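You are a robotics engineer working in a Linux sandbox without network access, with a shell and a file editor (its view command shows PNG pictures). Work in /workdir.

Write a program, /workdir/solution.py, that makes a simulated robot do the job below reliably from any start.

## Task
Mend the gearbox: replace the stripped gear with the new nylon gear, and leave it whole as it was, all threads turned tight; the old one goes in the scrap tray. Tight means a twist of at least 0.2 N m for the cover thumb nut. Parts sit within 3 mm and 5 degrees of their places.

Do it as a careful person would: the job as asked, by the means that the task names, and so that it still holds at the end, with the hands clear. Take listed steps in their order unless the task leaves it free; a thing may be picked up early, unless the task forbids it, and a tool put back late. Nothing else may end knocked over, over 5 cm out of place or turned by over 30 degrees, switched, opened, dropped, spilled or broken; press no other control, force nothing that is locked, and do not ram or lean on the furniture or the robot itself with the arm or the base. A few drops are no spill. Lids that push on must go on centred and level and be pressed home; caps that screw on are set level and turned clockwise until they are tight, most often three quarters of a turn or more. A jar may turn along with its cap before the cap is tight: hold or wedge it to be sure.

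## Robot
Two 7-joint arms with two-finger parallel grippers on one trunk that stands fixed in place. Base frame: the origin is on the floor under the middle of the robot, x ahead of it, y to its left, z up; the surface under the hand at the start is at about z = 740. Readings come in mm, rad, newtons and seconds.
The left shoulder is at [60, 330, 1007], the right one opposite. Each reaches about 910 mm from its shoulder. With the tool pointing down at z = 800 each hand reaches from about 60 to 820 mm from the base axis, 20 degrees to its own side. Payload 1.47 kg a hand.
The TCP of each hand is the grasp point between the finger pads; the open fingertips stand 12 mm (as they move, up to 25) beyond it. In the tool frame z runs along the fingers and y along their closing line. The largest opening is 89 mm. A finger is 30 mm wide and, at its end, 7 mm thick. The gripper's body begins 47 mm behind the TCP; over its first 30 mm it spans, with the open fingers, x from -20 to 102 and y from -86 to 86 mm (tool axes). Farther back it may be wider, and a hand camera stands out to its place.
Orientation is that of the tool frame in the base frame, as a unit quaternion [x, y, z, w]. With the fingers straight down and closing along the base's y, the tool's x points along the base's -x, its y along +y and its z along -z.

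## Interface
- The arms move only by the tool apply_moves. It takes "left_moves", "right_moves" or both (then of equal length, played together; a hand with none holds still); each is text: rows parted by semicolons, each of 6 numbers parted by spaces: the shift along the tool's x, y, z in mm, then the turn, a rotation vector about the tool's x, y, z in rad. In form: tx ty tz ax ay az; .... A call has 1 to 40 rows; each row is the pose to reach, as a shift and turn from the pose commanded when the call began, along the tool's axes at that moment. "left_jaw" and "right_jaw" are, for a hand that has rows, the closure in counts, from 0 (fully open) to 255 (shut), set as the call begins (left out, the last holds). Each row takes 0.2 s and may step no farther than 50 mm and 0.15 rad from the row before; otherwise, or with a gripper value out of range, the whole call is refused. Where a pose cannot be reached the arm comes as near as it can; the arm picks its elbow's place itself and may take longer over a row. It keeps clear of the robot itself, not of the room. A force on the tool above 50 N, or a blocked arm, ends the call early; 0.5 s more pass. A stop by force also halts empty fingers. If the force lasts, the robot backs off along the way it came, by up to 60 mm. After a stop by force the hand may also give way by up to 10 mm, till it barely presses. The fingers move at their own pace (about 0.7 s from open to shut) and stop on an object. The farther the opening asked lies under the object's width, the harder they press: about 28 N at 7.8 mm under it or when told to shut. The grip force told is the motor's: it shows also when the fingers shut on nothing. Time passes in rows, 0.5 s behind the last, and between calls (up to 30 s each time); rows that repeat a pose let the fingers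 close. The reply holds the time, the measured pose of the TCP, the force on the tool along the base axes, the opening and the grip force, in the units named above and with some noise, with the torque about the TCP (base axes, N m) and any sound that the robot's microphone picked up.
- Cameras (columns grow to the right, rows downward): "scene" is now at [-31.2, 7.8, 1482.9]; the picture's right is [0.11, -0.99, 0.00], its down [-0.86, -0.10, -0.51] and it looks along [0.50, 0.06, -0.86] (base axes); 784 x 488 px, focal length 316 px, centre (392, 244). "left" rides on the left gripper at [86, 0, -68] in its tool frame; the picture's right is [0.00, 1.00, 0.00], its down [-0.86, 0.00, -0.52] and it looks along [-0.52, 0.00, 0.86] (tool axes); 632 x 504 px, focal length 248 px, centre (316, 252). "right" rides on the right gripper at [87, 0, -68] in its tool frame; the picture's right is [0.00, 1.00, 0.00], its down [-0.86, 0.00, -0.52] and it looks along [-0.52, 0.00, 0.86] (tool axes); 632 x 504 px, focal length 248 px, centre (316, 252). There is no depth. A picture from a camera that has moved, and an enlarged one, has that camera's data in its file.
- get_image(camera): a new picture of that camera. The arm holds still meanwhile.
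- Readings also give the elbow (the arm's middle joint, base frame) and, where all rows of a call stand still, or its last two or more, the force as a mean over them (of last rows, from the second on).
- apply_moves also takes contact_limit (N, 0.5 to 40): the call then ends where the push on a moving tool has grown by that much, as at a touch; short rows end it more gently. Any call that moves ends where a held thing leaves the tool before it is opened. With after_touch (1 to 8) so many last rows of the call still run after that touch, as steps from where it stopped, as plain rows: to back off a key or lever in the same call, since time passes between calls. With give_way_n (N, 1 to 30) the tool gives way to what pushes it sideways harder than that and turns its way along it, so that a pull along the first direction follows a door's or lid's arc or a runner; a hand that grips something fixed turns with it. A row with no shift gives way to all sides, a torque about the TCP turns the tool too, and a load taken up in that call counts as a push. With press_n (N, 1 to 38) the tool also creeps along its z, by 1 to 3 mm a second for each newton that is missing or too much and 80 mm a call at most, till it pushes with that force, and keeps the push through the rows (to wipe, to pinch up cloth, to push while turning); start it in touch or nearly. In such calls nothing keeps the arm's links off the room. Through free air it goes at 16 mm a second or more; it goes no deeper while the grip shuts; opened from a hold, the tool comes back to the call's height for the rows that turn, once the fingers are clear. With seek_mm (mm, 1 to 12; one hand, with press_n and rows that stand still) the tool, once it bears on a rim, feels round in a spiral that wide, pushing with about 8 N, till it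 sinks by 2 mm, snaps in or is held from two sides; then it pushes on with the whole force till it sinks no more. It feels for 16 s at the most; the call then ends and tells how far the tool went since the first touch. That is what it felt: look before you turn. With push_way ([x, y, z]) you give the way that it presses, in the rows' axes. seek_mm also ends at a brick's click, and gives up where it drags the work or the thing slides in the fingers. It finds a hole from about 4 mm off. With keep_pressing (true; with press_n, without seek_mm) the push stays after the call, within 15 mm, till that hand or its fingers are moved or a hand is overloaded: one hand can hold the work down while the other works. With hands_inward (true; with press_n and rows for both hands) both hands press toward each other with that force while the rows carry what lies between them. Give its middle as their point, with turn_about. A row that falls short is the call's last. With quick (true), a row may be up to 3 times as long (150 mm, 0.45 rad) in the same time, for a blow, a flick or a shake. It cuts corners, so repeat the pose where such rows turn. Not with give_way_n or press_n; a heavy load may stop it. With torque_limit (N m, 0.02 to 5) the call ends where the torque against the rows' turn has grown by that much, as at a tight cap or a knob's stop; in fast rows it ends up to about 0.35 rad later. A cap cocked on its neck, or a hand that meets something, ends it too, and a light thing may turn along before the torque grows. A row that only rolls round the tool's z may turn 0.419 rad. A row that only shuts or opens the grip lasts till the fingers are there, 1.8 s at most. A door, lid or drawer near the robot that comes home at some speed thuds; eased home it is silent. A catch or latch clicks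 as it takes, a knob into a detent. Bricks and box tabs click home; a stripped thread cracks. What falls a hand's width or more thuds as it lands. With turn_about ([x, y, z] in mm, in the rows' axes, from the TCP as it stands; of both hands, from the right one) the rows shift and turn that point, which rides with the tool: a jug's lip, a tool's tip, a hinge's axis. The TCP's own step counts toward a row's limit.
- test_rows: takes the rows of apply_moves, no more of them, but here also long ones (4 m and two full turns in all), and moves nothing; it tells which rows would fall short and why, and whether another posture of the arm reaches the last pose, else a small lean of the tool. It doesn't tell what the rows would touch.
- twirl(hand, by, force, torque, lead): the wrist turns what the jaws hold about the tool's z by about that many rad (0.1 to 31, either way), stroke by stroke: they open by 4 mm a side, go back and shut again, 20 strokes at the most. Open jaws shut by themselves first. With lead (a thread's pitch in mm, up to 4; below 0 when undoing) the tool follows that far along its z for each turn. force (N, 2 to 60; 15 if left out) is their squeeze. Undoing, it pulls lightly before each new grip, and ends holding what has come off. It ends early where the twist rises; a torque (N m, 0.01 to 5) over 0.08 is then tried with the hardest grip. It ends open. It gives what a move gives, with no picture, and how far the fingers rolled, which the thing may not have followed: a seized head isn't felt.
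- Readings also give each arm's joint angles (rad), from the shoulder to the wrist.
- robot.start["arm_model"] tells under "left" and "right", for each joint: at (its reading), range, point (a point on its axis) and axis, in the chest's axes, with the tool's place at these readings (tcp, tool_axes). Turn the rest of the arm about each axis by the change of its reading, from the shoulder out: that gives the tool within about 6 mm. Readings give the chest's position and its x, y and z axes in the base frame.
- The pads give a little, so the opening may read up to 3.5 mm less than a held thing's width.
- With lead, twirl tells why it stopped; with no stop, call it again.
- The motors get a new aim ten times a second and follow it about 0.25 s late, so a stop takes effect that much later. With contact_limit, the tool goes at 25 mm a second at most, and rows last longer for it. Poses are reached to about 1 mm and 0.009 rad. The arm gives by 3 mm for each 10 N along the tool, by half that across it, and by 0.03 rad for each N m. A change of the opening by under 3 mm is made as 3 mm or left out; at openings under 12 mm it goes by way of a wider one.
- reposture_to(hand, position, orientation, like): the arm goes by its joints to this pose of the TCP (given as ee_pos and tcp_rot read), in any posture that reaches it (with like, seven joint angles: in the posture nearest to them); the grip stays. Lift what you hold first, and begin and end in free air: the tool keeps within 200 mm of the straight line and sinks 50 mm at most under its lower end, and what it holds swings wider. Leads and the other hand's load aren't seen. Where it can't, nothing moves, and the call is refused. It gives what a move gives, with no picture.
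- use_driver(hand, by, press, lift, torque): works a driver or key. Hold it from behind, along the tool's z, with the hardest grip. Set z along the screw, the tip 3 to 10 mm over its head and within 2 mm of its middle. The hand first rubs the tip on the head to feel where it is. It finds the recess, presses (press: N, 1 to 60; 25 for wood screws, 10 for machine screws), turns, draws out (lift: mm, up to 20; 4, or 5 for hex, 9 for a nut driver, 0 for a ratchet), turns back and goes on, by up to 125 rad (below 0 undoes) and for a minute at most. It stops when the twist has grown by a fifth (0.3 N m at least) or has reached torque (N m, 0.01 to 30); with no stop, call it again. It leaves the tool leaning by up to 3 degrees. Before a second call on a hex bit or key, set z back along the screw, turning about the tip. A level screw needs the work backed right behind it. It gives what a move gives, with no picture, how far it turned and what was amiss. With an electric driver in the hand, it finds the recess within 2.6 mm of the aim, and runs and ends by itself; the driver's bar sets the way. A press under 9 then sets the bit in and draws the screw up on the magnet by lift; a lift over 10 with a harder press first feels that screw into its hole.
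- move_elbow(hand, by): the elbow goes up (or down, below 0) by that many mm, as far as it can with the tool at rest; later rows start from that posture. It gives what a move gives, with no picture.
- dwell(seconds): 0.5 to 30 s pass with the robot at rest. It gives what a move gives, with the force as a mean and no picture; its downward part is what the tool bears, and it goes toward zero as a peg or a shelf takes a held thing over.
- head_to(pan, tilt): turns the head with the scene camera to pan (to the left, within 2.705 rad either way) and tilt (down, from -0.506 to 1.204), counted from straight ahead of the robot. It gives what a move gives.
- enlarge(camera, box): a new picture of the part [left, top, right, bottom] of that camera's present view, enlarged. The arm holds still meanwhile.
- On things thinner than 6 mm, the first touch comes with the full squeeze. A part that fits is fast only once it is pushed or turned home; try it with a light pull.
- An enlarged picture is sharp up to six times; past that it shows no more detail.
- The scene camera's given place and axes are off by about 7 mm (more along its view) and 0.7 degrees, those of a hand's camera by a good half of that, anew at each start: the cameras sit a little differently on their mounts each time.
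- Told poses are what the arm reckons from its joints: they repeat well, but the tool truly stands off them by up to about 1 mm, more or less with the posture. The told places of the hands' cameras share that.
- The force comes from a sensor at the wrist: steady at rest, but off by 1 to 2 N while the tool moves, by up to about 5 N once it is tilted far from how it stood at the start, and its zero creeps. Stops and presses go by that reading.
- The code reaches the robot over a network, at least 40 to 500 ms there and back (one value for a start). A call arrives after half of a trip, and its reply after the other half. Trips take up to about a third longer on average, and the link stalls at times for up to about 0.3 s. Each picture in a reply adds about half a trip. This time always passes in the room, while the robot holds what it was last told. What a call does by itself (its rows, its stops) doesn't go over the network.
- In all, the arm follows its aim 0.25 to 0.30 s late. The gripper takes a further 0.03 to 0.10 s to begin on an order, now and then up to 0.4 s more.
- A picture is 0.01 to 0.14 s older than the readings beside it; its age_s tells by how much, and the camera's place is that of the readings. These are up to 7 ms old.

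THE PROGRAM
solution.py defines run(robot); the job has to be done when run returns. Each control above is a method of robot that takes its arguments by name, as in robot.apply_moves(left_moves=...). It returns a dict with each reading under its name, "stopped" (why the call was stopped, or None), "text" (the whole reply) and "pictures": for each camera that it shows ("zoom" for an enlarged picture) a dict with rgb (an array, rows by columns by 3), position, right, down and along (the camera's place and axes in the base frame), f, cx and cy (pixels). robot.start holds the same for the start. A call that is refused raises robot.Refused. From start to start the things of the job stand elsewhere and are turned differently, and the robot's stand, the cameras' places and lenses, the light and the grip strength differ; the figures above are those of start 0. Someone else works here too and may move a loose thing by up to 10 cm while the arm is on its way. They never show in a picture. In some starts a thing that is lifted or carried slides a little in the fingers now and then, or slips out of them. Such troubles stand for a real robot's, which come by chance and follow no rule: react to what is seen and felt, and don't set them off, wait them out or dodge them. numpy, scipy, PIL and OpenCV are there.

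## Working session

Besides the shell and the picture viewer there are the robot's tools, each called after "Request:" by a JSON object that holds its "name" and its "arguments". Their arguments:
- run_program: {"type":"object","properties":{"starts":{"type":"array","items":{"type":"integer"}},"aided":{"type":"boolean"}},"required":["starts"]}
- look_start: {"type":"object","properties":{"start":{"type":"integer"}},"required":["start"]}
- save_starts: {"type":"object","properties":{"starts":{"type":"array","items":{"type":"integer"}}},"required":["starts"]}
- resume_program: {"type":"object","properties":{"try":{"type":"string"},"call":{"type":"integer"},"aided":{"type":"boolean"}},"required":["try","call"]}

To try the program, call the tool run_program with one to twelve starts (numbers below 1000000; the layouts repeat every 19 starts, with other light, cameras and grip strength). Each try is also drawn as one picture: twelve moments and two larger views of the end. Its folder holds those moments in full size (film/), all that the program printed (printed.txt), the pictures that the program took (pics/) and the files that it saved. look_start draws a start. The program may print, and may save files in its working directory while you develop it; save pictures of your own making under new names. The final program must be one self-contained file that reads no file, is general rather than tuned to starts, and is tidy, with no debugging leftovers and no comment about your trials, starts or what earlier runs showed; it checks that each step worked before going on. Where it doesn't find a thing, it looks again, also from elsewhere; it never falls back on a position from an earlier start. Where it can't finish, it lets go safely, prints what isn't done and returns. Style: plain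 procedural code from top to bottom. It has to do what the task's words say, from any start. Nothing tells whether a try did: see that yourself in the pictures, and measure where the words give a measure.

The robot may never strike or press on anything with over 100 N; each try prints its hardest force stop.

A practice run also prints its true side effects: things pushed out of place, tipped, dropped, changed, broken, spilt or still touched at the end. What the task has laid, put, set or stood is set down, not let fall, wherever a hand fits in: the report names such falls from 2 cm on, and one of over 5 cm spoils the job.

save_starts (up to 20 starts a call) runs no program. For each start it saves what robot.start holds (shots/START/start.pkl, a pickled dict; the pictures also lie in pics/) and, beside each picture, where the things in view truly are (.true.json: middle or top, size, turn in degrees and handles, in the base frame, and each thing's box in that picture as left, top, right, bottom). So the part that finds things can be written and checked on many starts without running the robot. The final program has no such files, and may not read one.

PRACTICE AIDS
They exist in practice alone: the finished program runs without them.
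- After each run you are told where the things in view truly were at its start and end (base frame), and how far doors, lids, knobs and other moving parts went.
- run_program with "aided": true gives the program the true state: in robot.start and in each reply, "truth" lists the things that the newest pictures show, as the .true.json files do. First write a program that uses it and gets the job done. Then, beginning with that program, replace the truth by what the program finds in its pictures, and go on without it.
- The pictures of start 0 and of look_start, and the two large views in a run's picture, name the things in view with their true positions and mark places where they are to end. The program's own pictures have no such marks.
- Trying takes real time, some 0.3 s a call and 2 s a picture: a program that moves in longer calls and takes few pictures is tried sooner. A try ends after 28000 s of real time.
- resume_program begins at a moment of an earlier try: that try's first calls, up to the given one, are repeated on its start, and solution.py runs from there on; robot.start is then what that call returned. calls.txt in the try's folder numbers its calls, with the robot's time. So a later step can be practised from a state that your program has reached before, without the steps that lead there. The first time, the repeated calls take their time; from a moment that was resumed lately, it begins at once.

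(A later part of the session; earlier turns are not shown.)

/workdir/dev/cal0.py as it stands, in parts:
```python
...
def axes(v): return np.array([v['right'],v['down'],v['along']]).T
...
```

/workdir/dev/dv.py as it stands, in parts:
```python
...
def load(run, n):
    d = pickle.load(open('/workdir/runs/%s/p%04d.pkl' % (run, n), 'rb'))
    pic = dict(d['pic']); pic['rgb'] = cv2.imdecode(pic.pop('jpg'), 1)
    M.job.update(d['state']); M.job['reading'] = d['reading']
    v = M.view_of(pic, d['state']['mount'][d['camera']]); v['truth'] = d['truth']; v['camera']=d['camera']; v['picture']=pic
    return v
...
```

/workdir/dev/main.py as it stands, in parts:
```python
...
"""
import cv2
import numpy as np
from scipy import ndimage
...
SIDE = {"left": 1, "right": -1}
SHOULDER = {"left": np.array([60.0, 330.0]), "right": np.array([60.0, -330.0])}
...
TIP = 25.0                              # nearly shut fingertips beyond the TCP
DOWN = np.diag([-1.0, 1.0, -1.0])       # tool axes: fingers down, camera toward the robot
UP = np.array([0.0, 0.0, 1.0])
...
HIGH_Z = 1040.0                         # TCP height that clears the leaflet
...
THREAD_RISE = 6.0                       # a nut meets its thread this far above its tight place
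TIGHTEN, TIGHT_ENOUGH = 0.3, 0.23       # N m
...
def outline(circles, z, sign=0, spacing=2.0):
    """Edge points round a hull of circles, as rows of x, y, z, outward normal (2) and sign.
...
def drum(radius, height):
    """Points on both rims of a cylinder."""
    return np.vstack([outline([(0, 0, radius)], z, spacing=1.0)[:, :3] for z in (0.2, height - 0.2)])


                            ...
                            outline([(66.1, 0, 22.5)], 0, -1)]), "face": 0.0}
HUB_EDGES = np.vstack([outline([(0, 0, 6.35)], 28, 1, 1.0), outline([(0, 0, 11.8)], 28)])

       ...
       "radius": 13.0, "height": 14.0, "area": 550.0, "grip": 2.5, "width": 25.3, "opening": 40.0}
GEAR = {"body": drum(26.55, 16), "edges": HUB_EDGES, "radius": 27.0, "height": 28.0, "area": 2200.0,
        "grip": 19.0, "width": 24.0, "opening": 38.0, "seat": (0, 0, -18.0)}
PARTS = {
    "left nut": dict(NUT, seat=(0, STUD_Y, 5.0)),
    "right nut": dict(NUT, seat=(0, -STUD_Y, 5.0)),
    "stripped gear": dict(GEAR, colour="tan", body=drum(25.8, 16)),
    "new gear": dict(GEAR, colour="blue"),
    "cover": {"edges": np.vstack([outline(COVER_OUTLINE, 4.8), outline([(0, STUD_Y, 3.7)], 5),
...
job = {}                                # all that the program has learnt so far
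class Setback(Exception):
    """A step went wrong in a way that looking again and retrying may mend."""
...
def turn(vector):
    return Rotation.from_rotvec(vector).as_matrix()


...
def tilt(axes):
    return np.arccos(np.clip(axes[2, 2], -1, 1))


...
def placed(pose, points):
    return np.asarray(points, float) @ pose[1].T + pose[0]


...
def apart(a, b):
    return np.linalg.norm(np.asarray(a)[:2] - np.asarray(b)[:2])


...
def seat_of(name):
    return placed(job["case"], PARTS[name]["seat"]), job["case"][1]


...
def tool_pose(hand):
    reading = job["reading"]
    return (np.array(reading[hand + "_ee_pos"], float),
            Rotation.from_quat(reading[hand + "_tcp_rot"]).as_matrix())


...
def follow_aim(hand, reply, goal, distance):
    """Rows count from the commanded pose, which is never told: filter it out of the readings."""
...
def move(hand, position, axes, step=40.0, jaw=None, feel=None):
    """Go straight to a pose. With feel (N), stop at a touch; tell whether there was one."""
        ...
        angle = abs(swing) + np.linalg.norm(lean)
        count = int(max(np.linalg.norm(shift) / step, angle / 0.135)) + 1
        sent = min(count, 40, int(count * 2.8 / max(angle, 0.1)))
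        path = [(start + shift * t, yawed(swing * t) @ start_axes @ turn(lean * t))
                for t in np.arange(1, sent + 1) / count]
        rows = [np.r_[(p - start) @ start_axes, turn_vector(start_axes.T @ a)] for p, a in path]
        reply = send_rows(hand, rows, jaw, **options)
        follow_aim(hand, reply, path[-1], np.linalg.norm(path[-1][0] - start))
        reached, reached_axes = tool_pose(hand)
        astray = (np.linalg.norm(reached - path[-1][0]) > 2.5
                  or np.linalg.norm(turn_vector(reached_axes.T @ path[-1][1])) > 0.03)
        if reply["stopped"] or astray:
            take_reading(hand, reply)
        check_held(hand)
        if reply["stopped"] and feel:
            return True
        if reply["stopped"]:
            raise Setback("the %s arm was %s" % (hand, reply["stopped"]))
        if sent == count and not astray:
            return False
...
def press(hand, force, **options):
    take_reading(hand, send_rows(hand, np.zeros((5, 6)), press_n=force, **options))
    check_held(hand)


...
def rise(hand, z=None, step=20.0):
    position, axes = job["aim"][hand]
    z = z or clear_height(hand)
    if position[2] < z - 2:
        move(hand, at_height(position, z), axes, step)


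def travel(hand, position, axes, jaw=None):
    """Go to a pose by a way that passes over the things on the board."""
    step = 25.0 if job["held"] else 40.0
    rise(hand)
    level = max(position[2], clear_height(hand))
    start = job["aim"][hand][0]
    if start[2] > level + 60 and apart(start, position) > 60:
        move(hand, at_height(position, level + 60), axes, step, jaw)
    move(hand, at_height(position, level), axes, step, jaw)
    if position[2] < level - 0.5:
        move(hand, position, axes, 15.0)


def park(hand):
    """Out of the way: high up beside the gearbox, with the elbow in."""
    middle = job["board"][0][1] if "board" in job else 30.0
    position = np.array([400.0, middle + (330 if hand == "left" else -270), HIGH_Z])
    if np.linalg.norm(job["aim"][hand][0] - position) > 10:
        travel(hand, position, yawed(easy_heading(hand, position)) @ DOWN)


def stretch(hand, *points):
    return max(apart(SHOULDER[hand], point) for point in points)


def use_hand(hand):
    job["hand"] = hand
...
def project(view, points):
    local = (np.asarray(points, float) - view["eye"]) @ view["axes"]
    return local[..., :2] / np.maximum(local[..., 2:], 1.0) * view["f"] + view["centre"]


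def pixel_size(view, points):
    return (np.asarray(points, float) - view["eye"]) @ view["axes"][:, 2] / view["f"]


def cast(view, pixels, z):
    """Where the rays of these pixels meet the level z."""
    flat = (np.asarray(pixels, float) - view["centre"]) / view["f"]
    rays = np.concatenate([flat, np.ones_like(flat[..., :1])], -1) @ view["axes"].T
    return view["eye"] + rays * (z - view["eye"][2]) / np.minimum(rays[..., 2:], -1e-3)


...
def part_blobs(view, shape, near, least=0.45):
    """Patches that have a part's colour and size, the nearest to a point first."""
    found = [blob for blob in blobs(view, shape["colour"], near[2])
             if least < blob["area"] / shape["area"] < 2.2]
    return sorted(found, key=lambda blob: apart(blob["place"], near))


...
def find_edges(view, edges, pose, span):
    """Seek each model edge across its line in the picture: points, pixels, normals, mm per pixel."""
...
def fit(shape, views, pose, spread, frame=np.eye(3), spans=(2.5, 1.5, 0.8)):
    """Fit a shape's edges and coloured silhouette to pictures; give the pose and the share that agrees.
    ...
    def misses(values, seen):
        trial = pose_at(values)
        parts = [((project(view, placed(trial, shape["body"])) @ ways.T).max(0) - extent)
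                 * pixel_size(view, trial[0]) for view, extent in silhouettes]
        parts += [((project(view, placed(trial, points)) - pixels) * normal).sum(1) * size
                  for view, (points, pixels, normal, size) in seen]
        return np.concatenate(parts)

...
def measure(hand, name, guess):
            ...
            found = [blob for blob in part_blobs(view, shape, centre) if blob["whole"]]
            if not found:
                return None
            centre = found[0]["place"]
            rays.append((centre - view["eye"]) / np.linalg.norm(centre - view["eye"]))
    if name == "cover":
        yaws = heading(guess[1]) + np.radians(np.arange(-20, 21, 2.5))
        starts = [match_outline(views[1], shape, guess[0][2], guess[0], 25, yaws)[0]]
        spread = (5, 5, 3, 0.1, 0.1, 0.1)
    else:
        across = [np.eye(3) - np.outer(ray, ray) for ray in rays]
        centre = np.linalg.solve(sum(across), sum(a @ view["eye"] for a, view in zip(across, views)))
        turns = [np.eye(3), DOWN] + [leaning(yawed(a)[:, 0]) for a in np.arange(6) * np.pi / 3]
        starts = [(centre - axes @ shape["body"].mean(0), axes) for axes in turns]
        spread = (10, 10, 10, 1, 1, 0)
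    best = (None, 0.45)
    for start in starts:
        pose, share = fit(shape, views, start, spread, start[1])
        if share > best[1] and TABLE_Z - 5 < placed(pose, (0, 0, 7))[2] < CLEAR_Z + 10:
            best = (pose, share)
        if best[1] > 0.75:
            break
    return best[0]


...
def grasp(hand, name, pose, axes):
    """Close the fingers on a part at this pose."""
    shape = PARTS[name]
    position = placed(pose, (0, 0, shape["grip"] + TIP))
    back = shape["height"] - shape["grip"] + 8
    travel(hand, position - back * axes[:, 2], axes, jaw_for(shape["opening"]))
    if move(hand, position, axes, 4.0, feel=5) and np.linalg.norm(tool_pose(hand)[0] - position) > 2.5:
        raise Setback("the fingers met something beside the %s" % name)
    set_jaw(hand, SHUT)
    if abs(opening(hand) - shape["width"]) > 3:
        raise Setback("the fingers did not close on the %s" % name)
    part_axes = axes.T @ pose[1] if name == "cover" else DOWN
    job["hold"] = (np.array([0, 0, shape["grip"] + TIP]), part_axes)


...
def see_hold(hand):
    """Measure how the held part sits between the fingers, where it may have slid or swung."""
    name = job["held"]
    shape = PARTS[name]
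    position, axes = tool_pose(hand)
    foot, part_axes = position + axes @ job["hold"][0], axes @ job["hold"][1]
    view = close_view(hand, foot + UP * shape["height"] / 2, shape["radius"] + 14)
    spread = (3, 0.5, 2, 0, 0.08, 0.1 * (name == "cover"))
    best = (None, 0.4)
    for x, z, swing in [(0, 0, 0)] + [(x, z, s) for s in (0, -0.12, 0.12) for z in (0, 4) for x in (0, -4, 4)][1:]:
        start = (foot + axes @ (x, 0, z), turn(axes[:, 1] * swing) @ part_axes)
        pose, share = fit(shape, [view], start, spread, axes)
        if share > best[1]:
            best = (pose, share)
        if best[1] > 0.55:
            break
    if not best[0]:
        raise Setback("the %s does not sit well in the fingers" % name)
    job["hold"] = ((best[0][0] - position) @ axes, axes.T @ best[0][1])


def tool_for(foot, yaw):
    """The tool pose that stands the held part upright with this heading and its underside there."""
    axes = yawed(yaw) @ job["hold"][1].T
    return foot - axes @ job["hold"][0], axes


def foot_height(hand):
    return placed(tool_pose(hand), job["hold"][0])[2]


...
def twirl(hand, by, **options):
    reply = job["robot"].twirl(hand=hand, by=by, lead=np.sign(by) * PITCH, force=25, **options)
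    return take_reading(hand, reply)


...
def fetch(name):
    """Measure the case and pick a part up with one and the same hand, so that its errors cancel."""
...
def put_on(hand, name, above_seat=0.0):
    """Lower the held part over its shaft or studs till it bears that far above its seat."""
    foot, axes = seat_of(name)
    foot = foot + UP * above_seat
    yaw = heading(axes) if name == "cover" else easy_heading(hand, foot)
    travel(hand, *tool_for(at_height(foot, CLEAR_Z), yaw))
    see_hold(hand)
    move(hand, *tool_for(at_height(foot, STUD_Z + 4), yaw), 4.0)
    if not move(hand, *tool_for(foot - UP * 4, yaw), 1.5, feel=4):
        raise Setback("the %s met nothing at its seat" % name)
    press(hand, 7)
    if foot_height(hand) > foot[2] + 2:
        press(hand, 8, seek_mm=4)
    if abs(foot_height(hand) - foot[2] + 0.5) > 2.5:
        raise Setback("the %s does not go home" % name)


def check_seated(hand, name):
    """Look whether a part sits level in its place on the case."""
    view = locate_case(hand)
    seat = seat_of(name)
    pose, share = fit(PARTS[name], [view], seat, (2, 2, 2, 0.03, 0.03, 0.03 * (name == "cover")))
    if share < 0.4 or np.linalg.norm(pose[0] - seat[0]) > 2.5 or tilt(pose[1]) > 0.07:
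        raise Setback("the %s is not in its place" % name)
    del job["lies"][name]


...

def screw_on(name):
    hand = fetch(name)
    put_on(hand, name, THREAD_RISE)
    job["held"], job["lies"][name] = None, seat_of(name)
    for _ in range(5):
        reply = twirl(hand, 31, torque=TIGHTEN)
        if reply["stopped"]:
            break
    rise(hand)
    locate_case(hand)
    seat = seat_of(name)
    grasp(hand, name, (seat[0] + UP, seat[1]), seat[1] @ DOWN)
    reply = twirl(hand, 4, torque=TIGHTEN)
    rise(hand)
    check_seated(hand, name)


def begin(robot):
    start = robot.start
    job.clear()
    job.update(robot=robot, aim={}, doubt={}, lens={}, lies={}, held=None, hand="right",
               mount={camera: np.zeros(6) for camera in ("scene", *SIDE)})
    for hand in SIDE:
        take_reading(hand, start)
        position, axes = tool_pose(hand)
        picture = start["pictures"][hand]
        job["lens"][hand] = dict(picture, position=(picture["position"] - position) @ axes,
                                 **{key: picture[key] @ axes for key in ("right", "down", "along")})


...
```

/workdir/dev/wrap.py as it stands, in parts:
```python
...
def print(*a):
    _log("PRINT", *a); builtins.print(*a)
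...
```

View /workdir/pics/m.png

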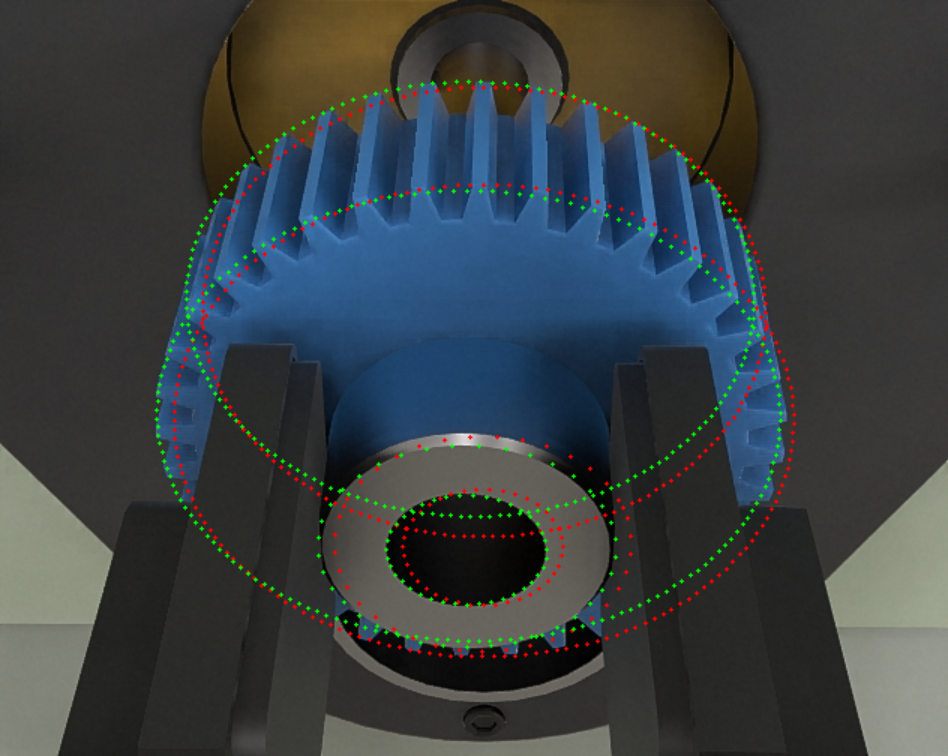

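```bash
cd /workdir/dev && cp main.py main_v1.py && python - <<'EOF'
s=open('main.py').read()
def rep(a,b,n=1):
    global s
    assert s.count(a)>=1, a
    assert n==0 or s.count(a)==n, (a, s.count(a))
    s=s.replace(a,b)
rep('import cv2\n','import re\n\nimport cv2\n')
rep('"""Points on both rims of a cylinder."""','"""Points on both rims of a cylinder, those of the upper rim last."""')
rep('''        parts = [((project(view, placed(trial, shape["body"])) @ ways.T).max(0) - extent)
                 * pixel_size(view, trial[0]) for view, extent in silhouettes]
''','''        parts = []
        for view, extent in silhouettes:
            # The lower rim's colour fades in the shade, so the patch may end anywhere between the rims.
            lower, upper = (project(view, placed(trial, shape["body"])) @ ways.T).reshape(2, -1, len(ways)).max(1)
            parts.append((np.clip(extent, upper, np.maximum(lower, upper)) - extent) * pixel_size(view, trial[0]))
''')
rep('''    position = np.array([400.0, middle + (330 if hand == "left" else -270), HIGH_Z])
''','''    position = np.array([340.0, middle + SIDE[hand] * 380, HIGH_Z])
''')
rep('''    middle = job["board"][0][1] if "board" in job else 30.0
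''','''    middle = job["board"][0][1] if "board" in job else SIDE[hand] * -50.0
''')
rep('''def stretch(hand, *points):
    return max(apart(SHOULDER[hand], point) for point in points)
''','''def stretch(hand, *points):
    """How far a hand must reach for these points; crossing over toward the parked hand counts too."""
    middle = job["board"][0][1] if "board" in job else points[0][1]
    return max(max(apart(SHOULDER[hand], point), 480 + SIDE[hand] * (middle - point[1])) for point in points)
''')
rep('''    if position[2] < level - 0.5:
        move(hand, position, axes, 15.0)
''','''    tuck_elbow(hand)
    if position[2] < level - 0.5:
        move(hand, position, axes, 15.0)
''')
rep('''def travel(hand,''','''def tuck_elbow(hand):
    """Raise an elbow that has swung out, so that it stays clear of the room."""
    if SIDE[hand] * (job["reading"][hand + "_elbow"][1] - SHOULDER[hand][1]) > 120:
        follow_aim(hand, job["robot"].move_elbow(hand=hand, by=150), job["aim"][hand], 0.0)


def travel(hand,''')
rep('''        spread = (5, 5, 3, 0.1, 0.1, 0.1)
''','''        level, free = (5, 5, 3, 0, 0, 0.1), (5, 5, 3, 0.1, 0.1, 0.1)
''')
rep('''        spread = (10, 10, 10, 1, 1, 0)
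    best = (None, 0.45)
    for start in starts:
''','''        level, free = (10, 10, 10, 0, 0, 0), (10, 10, 10, 1, 1, 0)
    best = (None, 0.45)
    for start, spread in [(starts[0], level)] + [(start, free) for start in starts]:
''')
rep('''    spread = (3, 0.5, 2, 0, 0.08, 0.1 * (name == "cover"))
    best = (None, 0.4)
    for x, z, swing in [(0, 0, 0)] + [(x, z, s) for s in (0, -0.12, 0.12) for z in (0, 4) for x in (0, -4, 4)][1:]:
        start = (foot + axes @ (x, 0, z), turn(axes[:, 1] * swing) @ part_axes)
        pose, share = fit(shape, [view], start, spread, axes)
        if share > best[1]:
            best = (pose, share)
        if best[1] > 0.55:
            break
''','''    roll = 0.1 * (name == "cover")
    trials = [(0, 0, 0, (2, 2, 0, 0, 0, roll))]
    trials += [(x, z, swing, (3, 2, 2, 0, 0.05, roll))
               for swing in (0, -0.12, 0.12) for z in (0, 4) for x in (0, -4, 4)]
    best = (None, 0.4)
    for x, z, swing, spread in trials:
        start = (foot + axes @ (x, 0, z), turn(axes[:, 1] * swing) @ part_axes)
        pose, share = fit(shape, [view], start, spread, axes)
        if share > best[1]:
            best = (pose, share)
        if best[1] > 0.65:
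            break
''')
rep('''    part_axes = axes.T @ pose[1] if name == "cover" else DOWN
    job["hold"] = (np.array([0, 0, shape["grip"] + TIP]), part_axes)
''','''    reached, reached_axes = tool_pose(hand)
    part_axes = pose[1] if name == "cover" else axes @ DOWN
    job["hold"] = ((pose[0] - reached) @ reached_axes * (1, 0, 1), axes.T @ part_axes)
''')
rep('''    if not move(hand, *tool_for(foot - UP * 4, yaw), 1.5, feel=4):
        raise Setback("the %s met nothing at its seat" % name)
    press(hand, 7)
    if foot_height(hand) > foot[2] + 2:
        press(hand, 8, seek_mm=4)
    if abs(foot_height(hand) - foot[2] + 0.5) > 2.5:
        raise Setback("the %s does not go home" % name)
''','''    if not move(hand, *tool_for(foot - UP * 4, yaw), 1.5, feel=4):
        raise Setback("the %s met nothing at its seat" % name)
    seeks = 2
    for _ in range(8):
        before = foot_height(hand)
        press(hand, 7)
        if foot_height(hand) < foot[2] + 1.5:
            break
        if foot_height(hand) > before - 2 and seeks:
            press(hand, 8, seek_mm=4)
            seeks -= 1
    if not -3.5 < foot_height(hand) - foot[2] < 1.5:
        raise Setback("the %s does not go home" % name)
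''')
rep('''(2, 2, 2, 0.03, 0.03, 0.03 * (name == "cover")))
    if share < 0.4 or np.linalg.norm(pose[0] - seat[0]) > 2.5 or tilt(pose[1]) > 0.07:
''','''(1, 1, 3, 0, 0, 0.03 * (name == "cover")))
    if share < 0.5 or np.linalg.norm(pose[0] - seat[0]) > 3:
''')
a=s.index('def screw_on(name):'); b=s.index('def begin(robot):')
s=s[:a]+'''def twist_reached(reply):
    """The twist at which a twirl stopped, in N m; 0 if it did not stop at one."""
    why = reply["stopped"] or ""
    told = re.search(r"([0-9.]+) N m", why)
    return TIGHTEN if "rose to the torque" in why else float(told.group(1)) if told else 0.0


def screw_on(name):
    """Set a nut on its stud and turn it down; then prove with a fresh grip that it is tight."""
    hand = fetch(name)
    put_on(hand, name, THREAD_RISE)
    job["held"], job["lies"][name] = None, seat_of(name)
    for _ in range(5):
        if twirl(hand, 31, torque=TIGHTEN)["stopped"]:
            break
    for _ in range(3):
        check_seated(hand, name)
        seat = seat_of(name)
        grasp(hand, name, (seat[0] + UP, seat[1]), seat[1] @ DOWN)
        reply = twirl(hand, 6, torque=TIGHTEN)
        if twist_reached(reply) >= TIGHT_ENOUGH and reply["fingers rolled"] < 1.5:
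            rise(hand)
            return
    raise Setback("the %s does not get tight" % name)


'''+s[b:]
rep('''    del job["lies"][name]
''','''    job["lies"].pop(name, None)
''')
open('main.py','w').write(s)
EOF
cat > t1.py <<'EOF'
from dv import *
sh=M.PARTS['new gear']
for run,ns,g in (('013_start0',(104,106),(316,-9,749)),('013_start4',(104,106),(567,-59,749)),('013_start0',(126,128),(415,-64,777))):
    vs=[load(run,n) for n in ns]
    for sp in ((10,10,10,0,0,0),(10,10,10,1,1,0)):
        p,s=M.fit(sh,vs,(np.array(g)+[1,1,2.],np.eye(3)),sp); print(run,g,M.np.round(p[0],1),round(np.degrees(M.tilt(p[1])),1),round(s,2))
v=load('013_start0',122); p,s=M.fit(sh,[v],(np.array([415.9,-64.9,777]),np.eye(3)),(1,1,3,0,0,0)); print(p[0],s)
v=load('013_start0',114)
pos,ax=M.tool_pose('right')
p0=(pos+ax@M.job['hold'][0], ax@M.job['hold'][1])
for sp in ((2,2,0,0,0,0),(3,2,2,0,.05,0)):
    p,s=M.fit(sh,[v],p0,sp,ax); print(p[0],s,np.degrees(M.tilt(p[1])))
EOF
python t1.py; cd ..; cat dev/main.py dev/wrap.py > solution.py
```

```text
013_start0 (316, -9, 749) [316.6  -9.6 749.3] 0.0 0.84
013_start0 (316, -9, 749) [317.2  -9.9 749. ] 1.4 0.88
013_start4 (567, -59, 749) [566.5 -59.2 749.7] 0.0 0.93
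013_start4 (567, -59, 749) [566.9 -59.  749.5] 0.8 0.97
013_start0 (415, -64, 777) [415.9 -64.6 777.1] 0.0 0.72
013_start0 (415, -64, 777) [416.9 -65.4 776.9] 2.8 0.86
[415.2617659  -64.44765039 781.22124621] 0.9516129032258065
[415.23466022 -63.42017277 825.39727112] 0.5725806451612904 0.11459146352773365
[412.64906388 -63.28839077 826.60352332] 0.7661290322580645 4.190936791358688
```

```bash
cd /workdir/dev && cat > t2.py <<'EOF'
from dv import *
from scipy.optimize import least_squares
def rings(v,pose,r,z,sign,span=0.8):
    e=M.outline([(0,0,r)],z,sign,0.7)
    return M.find_edges(v,e,pose,span)
sh=M.PARTS['new gear']
print([t for t in load('013_start0',104)['truth'] if 'nylon' in t['name']])
angle=np.linspace(0,2*np.pi,96,endpoint=False); ways=np.c_[np.cos(angle),np.sin(angle)]
for run,ns,g in (('013_start0',(104,106),(316.6,-9.6,749)),('013_start4',(104,106),(566.5,-59.2,749)),('013_start0',(122,),(415.4,-64.5,777)),('013_start0',(126,128,138,140),(415.9,-64.6,777)),('013_start0',(114,),(415.2,-63.4,825.2))):
  for n in ns:
    v=load(run,n); pose=(np.array(g,float),np.eye(3)); out=[]
    for r,z,sg in ((6.35,28,1),(11.9,28,0)):
        _,px,_,_=rings(v,pose,r,z,sg,1.0); P=M.cast(v,px,g[2]+z)[:,:2]-g[:2]
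        c=least_squares(lambda c:np.linalg.norm(P-c[:2],axis=1)-c[2],[0,0,r],loss='cauchy',f_scale=.1).x; out.append(np.round(c,2))
    b=M.part_blobs(v,sh,pose[0]+[0,0,8],0.25)[0]
    P=M.cast(v,b['hull'],g[2]+16)[:,:2]-g[:2]
    d=(v['eye']-g)[:2]; ok=(P@d)<0.3*np.linalg.norm(d)*26 if np.linalg.norm(d)>25 else np.ones(len(P),bool)
    c=least_squares(lambda c:np.linalg.norm(P[ok]-c[:2],axis=1)-c[2],[0,0,26.5],loss='cauchy',f_scale=.1).x
    print(run,n,*out,np.round(c,2),ok.sum(),np.round(v['eye']-g))
EOF
python t2.py
```

```text
[{'name': 'new nylon gear', 'centre': [316.0, -9.0, 763.0], 'size': [53.0, 53.0, 28.0], 'yaw': -52.0, 'tilt': 0, 'foot_top_z': [749.0, 777.0]}]
013_start0 104 [0.07 0.08 6.34] [-0.04  0.39 11.95] [ 0.1   0.11 26.99] 32 [-25.  72. 190.]
013_start0 106 [ 0.22 -0.1   6.34] [-0.09 -0.1  11.97] [ 0.18 -0.1  27.  ] 29 [-78.   3. 191.]
013_start4 104 [0.24 0.32 6.3 ] [ 0.12  0.03 11.96] [ 0.19  0.07 26.94] 27 [-25. -66. 185.]
013_start4 106 [0.39 0.06 6.3 ] [ 0.04  0.05 11.96] [ 0.15  0.03 26.97] 27 [-78.   2. 184.]
013_start0 122 [ 0.41 -0.08  6.27] [ 0.09 -0.02 11.74] [ 2.600e-01 -1.000e-02  2.738e+01] 38 [-16.   3. 177.]
013_start0 126 [ 0.07 -0.09  6.31] [-0.02  0.23 11.98] [ 0.24 -0.47 27.19] 34 [-27.  71. 161.]
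013_start0 128 [-0.05 -0.05  6.31] [-3.600e-01 -1.000e-02  1.199e+01] [ 0.48  0.05 27.2 ] 26 [-78.   2. 162.]
013_start0 138 [0.06 0.04 6.3 ] [ 0.06  0.38 11.94] [ 0.13 -0.33 27.1 ] 31 [ -5.  69. 162.]
013_start0 140 [ 0.26 -0.38  6.31] [-0.05 -0.4  12.  ] [ 0.75 -0.26 27.17] 28 [-77. -10. 163.]
013_start0 114 [ 0.77 -0.05  6.23] [6.300e-01 1.000e-02 1.138e+01] [-0.16  0.31 27.13] 17 [-92.   1. 118.]
```

```bash
cd /workdir && sed -i 's/drum(26.55, 16)/drum(27.1, 16)/; s/(0, 0, 6.35)\], 28, 1, 1.0), outline(\[(0, 0, 11.8)\]/(0, 0, 6.3)], 28, 1, 1.0), outline([(0, 0, 11.95)]/; s/drum(25.8, 16)/drum(26.2, 16)/' dev/main.py && (cd dev; python t1.py) && cat dev/main.py dev/wrap.py > solution.py
```

```text
013_start0 (316, -9, 749) [316.8  -9.7 748.7] 0.0 0.99
013_start0 (316, -9, 749) [316.9  -9.7 748.6] 0.3 0.99
013_start4 (567, -59, 749) [566.7 -59.1 748.9] 0.0 1.0
013_start4 (567, -59, 749) [566.6 -59.2 749. ] 0.3 1.0
013_start0 (415, -64, 777) [415.9 -64.6 776.9] 0.0 0.88
013_start0 (415, -64, 777) [416.4 -64.9 777. ] 1.2 0.97
[415.65283506 -64.54925922 778.11732909] 0.967741935483871
[415.46946025 -63.16601802 825.3977799 ] 0.7096774193548387 0.11459146352773365
[414.36159745 -63.22974511 825.14464331] 0.7741935483870968 3.6825737750944696
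```

Request:
{"name": "run_program", "arguments": {"starts": [0,2,4,5,11,14], "aided": true}}

```text
start 0: the program ran to its end; ended at 3492 s after 423 calls; force stops 0; side effects: none; picture: runs/014_start0/film.png
truly, at the start (base frame, mm): new nylon gear middle [316.0, -9.0, 763.0], turned -52.0 degrees; gear cover middle [415.0, -60.0, 806.0], turned -90.0 degrees; cover thumb nut middle [415.0, -2.0, 807.0], turned -90.0 degrees; cover thumb nut middle [415.0, -118.0, 807.0], turned -90.0 degrees; mend scrap top [455.0, 160.0, 753.0], turned -90.0 degrees; motor gear case middle [441.0, -60.0, 781.0], turned -90.0 degrees; repair kit board middle [415.0, -60.0, 744.0], turned -90.0 degrees; scrap tray middle [455.0, 160.0, 763.0], turned -90.0 degrees; gearbox leaflet middle [746.0, -67.0, 873.0], turned -74.0 degrees
truly, at the end (base frame, mm): gear cover middle [411.0, -68.0, 806.0], turned -90.0 degrees; cover thumb nut middle [363.0, 77.0, 756.0], turned 106.0 degrees; cover thumb nut middle [410.0, -127.0, 807.0], turned 57.0 degrees; stripped gear middle [456.0, 159.0, 767.0], turned -90.0 degrees; mend scrap top [456.0, 160.0, 753.0], turned -90.0 degrees; scrap tray middle [456.0, 160.0, 763.0], turned -90.0 degrees
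Trying again: the fingers did not close on the new gear
Trying again: the right nut does not get tight
Trying again: the right nut does not get tight
Trying again: the right nut does not get tight
Trying again: the right nut does not come off
Trying again: the right nut does not get tight
Trying again: the right nut does not get tight
Stopped, as it went wrong 6 times. Not done: screw the right nut tight; screw the left nut tight.

start 2: the program ran to its end; ended at 3408 s after 438 calls; force stops 0; side effects: none; picture: runs/014_start2/film.png
truly, at the start (base frame, mm): new nylon gear middle [483.0, -126.0, 763.0], turned -68.0 degrees; gear cover middle [465.0, 90.0, 806.0], turned -90.0 degrees; cover thumb nut middle [465.0, 148.0, 807.0], turned -90.0 degrees; cover thumb nut middle [465.0, 32.0, 807.0], turned -90.0 degrees; mend scrap top [505.0, 310.0, 753.0], turned -90.0 degrees; motor gear case middle [491.0, 90.0, 781.0], turned -90.0 degrees; repair kit board middle [465.0, 90.0, 744.0], turned -90.0 degrees; scrap tray middle [505.0, 310.0, 763.0], turned -90.0 degrees; gearbox leaflet middle [773.0, 113.0, 873.0], turned -77.0 degrees
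truly, at the end (base frame, mm): gear cover middle [457.0, 90.0, 806.0], turned -99.0 degrees; cover thumb nut middle [383.0, 167.0, 756.0], turned 90.0 degrees; cover thumb nut middle [447.0, 32.0, 807.0], turned -81.0 degrees; stripped gear middle [505.0, 310.0, 767.0], turned -76.0 degrees; mend scrap top [506.0, 310.0, 753.0], turned -90.0 degrees; scrap tray middle [506.0, 310.0, 763.0], turned -90.0 degrees
Trying again: the right nut does not get tight
Trying again: the right nut does not get tight
Trying again: the right nut does not go home
Trying again: the right nut does not get tight
Trying again: the right nut does not get tight
Trying again: the right nut does not get tight
Stopped, as it went wrong 6 times. Not done: screw the right nut tight; screw the left nut tight.

start 4: the program ran to its end; ended at 628 s after 143 calls; force stops 0; side effects: none; picture: runs/014_start4/film.png
truly, at the start (base frame, mm): new nylon gear middle [567.0, -59.0, 763.0], turned 132.0 degrees; gear cover middle [515.0, 90.0, 806.0], turned -90.0 degrees; cover thumb nut middle [515.0, 148.0, 807.0], turned -90.0 degrees; cover thumb nut middle [515.0, 32.0, 807.0], turned -90.0 degrees; mend scrap top [555.0, 310.0, 753.0], turned -90.0 degrees; motor gear case middle [541.0, 90.0, 781.0], turned -90.0 degrees; repair kit board middle [515.0, 90.0, 744.0], turned -90.0 degrees; scrap tray middle [555.0, 310.0, 763.0], turned -90.0 degrees; gearbox leaflet middle [845.0, 92.0, 873.0], turned -82.0 degrees
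truly, at the end (base frame, mm): new nylon gear middle [567.0, -59.0, 763.0], turned 132.0 degrees; gear cover middle [515.0, 91.0, 806.0], turned -90.0 degrees; cover thumb nut middle [433.0, 175.0, 756.0], turned 88.0 degrees; cover thumb nut middle [433.0, 10.0, 756.0], turned 88.0 degrees; mend scrap top [555.0, 310.0, 753.0], turned -90.0 degrees; scrap tray middle [555.0, 310.0, 763.0], turned -90.0 degrees
Trying again: the cover slipped out of the fingers
Stopped, as the cover is not to be found. Not done: take the cover off; put the stripped gear in the scrap tray; put the new gear in; put the cover on; screw the right nut tight; screw the left nut tight.

start 5: the program ran to its end; ended at 1462 s after 282 calls; force stops 0; side effects: none; picture: runs/014_start5/film.png
truly, at the start (base frame, mm): new nylon gear middle [498.0, -213.0, 763.0], turned -144.0 degrees; gear cover middle [565.0, -60.0, 806.0], turned -90.0 degrees; cover thumb nut middle [565.0, -2.0, 807.0], turned -90.0 degrees; cover thumb nut middle [565.0, -118.0, 807.0], turned -90.0 degrees; mend scrap top [605.0, 160.0, 753.0], turned -90.0 degrees; scrap tray middle [605.0, 160.0, 763.0], turned -90.0 degrees; motor gear case middle [591.0, -60.0, 781.0], turned -90.0 degrees; repair kit board middle [565.0, -60.0, 744.0], turned -90.0 degrees
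truly, at the end (base frame, mm): gear cover middle [563.0, -67.0, 814.0], turned -89.0 degrees; cover thumb nut middle [489.0, 46.0, 756.0], turned -91.0 degrees; cover thumb nut middle [548.0, -144.0, 756.0], turned -85.0 degrees; stripped gear middle [603.0, 161.0, 767.0], turned -90.0 degrees; mend scrap top [605.0, 160.0, 753.0], turned -90.0 degrees; scrap tray middle [605.0, 160.0, 763.0], turned -90.0 degrees
Trying again: the right arm cannot reach [622. 159. 880.]
Trying again: the fingers did not close on the new gear
Trying again: the right nut does not get tight
Stopped, as the gearbox is not to be found. Not done: screw the right nut tight; screw the left nut tight.

start 11: the program ran to its end; ended at 655 s after 214 calls; force stops 0; side effects: none; picture: runs/014_start11/film.png
truly, at the start (base frame, mm): new nylon gear middle [283.0, -210.0, 761.0], turned 102.0 degrees; gear cover middle [415.0, -60.0, 806.0], turned -90.0 degrees; cover thumb nut middle [415.0, -2.0, 807.0], turned -90.0 degrees; cover thumb nut middle [415.0, -118.0, 807.0], turned -90.0 degrees; mend scrap top [455.0, 160.0, 753.0], turned -90.0 degrees; scrap tray middle [455.0, 160.0, 763.0], turned -90.0 degrees; gearbox leaflet middle [688.0, -136.0, 873.0], turned -99.0 degrees; motor gear case middle [441.0, -60.0, 781.0], turned -90.0 degrees; repair kit board middle [415.0, -60.0, 744.0], turned -90.0 degrees
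truly, at the end (base frame, mm): new nylon gear middle [282.0, -210.0, 761.0], turned 102.0 degrees; gear cover middle [453.0, -225.0, 760.0], turned -93.0 degrees; cover thumb nut middle [332.0, 30.0, 756.0], turned -91.0 degrees; cover thumb nut middle [332.0, -150.0, 756.0], turned 88.0 degrees; stripped gear middle [452.0, 160.0, 767.0], turned -91.0 degrees; mend scrap top [455.0, 160.0, 753.0], turned -90.0 degrees; scrap tray middle [455.0, 160.0, 763.0], turned -90.0 degrees
Trying again: the right arm cannot reach [ 268. -210.  806.]
Trying again: the right arm cannot reach [ 268. -210.  806.]
Trying again: the right arm cannot reach [ 268. -210.  806.]
Trying again: the right arm cannot reach [ 268. -210.  806.]
Trying again: the right arm cannot reach [ 268. -210.  806.]
Trying again: the right arm cannot reach [ 268. -210.  806.]
Stopped, as it went wrong 6 times. Not done: put the new gear in; put the cover on; screw the right nut tight; screw the left nut tight.

start 14: the program ran to its end; ended at 3805 s after 509 calls; force stops 0; side effects: none; picture: runs/014_start14/film.png
truly, at the start (base frame, mm): new nylon gear middle [506.0, -270.0, 763.0], turned -7.0 degrees; gear cover middle [465.0, -110.0, 806.0], turned -90.0 degrees; cover thumb nut middle [465.0, -52.0, 807.0], turned -90.0 degrees; cover thumb nut middle [465.0, -168.0, 807.0], turned -90.0 degrees; mend scrap top [505.0, 110.0, 753.0], turned -90.0 degrees; scrap tray middle [505.0, 110.0, 763.0], turned -90.0 degrees; motor gear case middle [491.0, -110.0, 781.0], turned -90.0 degrees; repair kit board middle [465.0, -110.0, 744.0], turned -90.0 degrees
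truly, at the end (base frame, mm): gear cover middle [460.0, -112.0, 806.0], turned -86.0 degrees; cover thumb nut middle [381.0, -21.0, 756.0], turned 33.0 degrees; cover thumb nut middle [463.0, -170.0, 807.0], turned 152.0 degrees; stripped gear middle [505.0, 109.0, 767.0], turned -90.0 degrees; mend scrap top [506.0, 110.0, 753.0], turned -90.0 degrees; scrap tray middle [506.0, 110.0, 763.0], turned -90.0 degrees
Trying again: the right nut does not get tight
Trying again: the left nut does not get tight
Trying again: the left nut does not get tight
Trying again: the left nut does not get tight
Trying again: the left nut does not go home
Trying again: the left nut does not get tight
Trying again: the left nut does not go home
Stopped, as it went wrong 6 times. Not done: screw the left nut tight.
```

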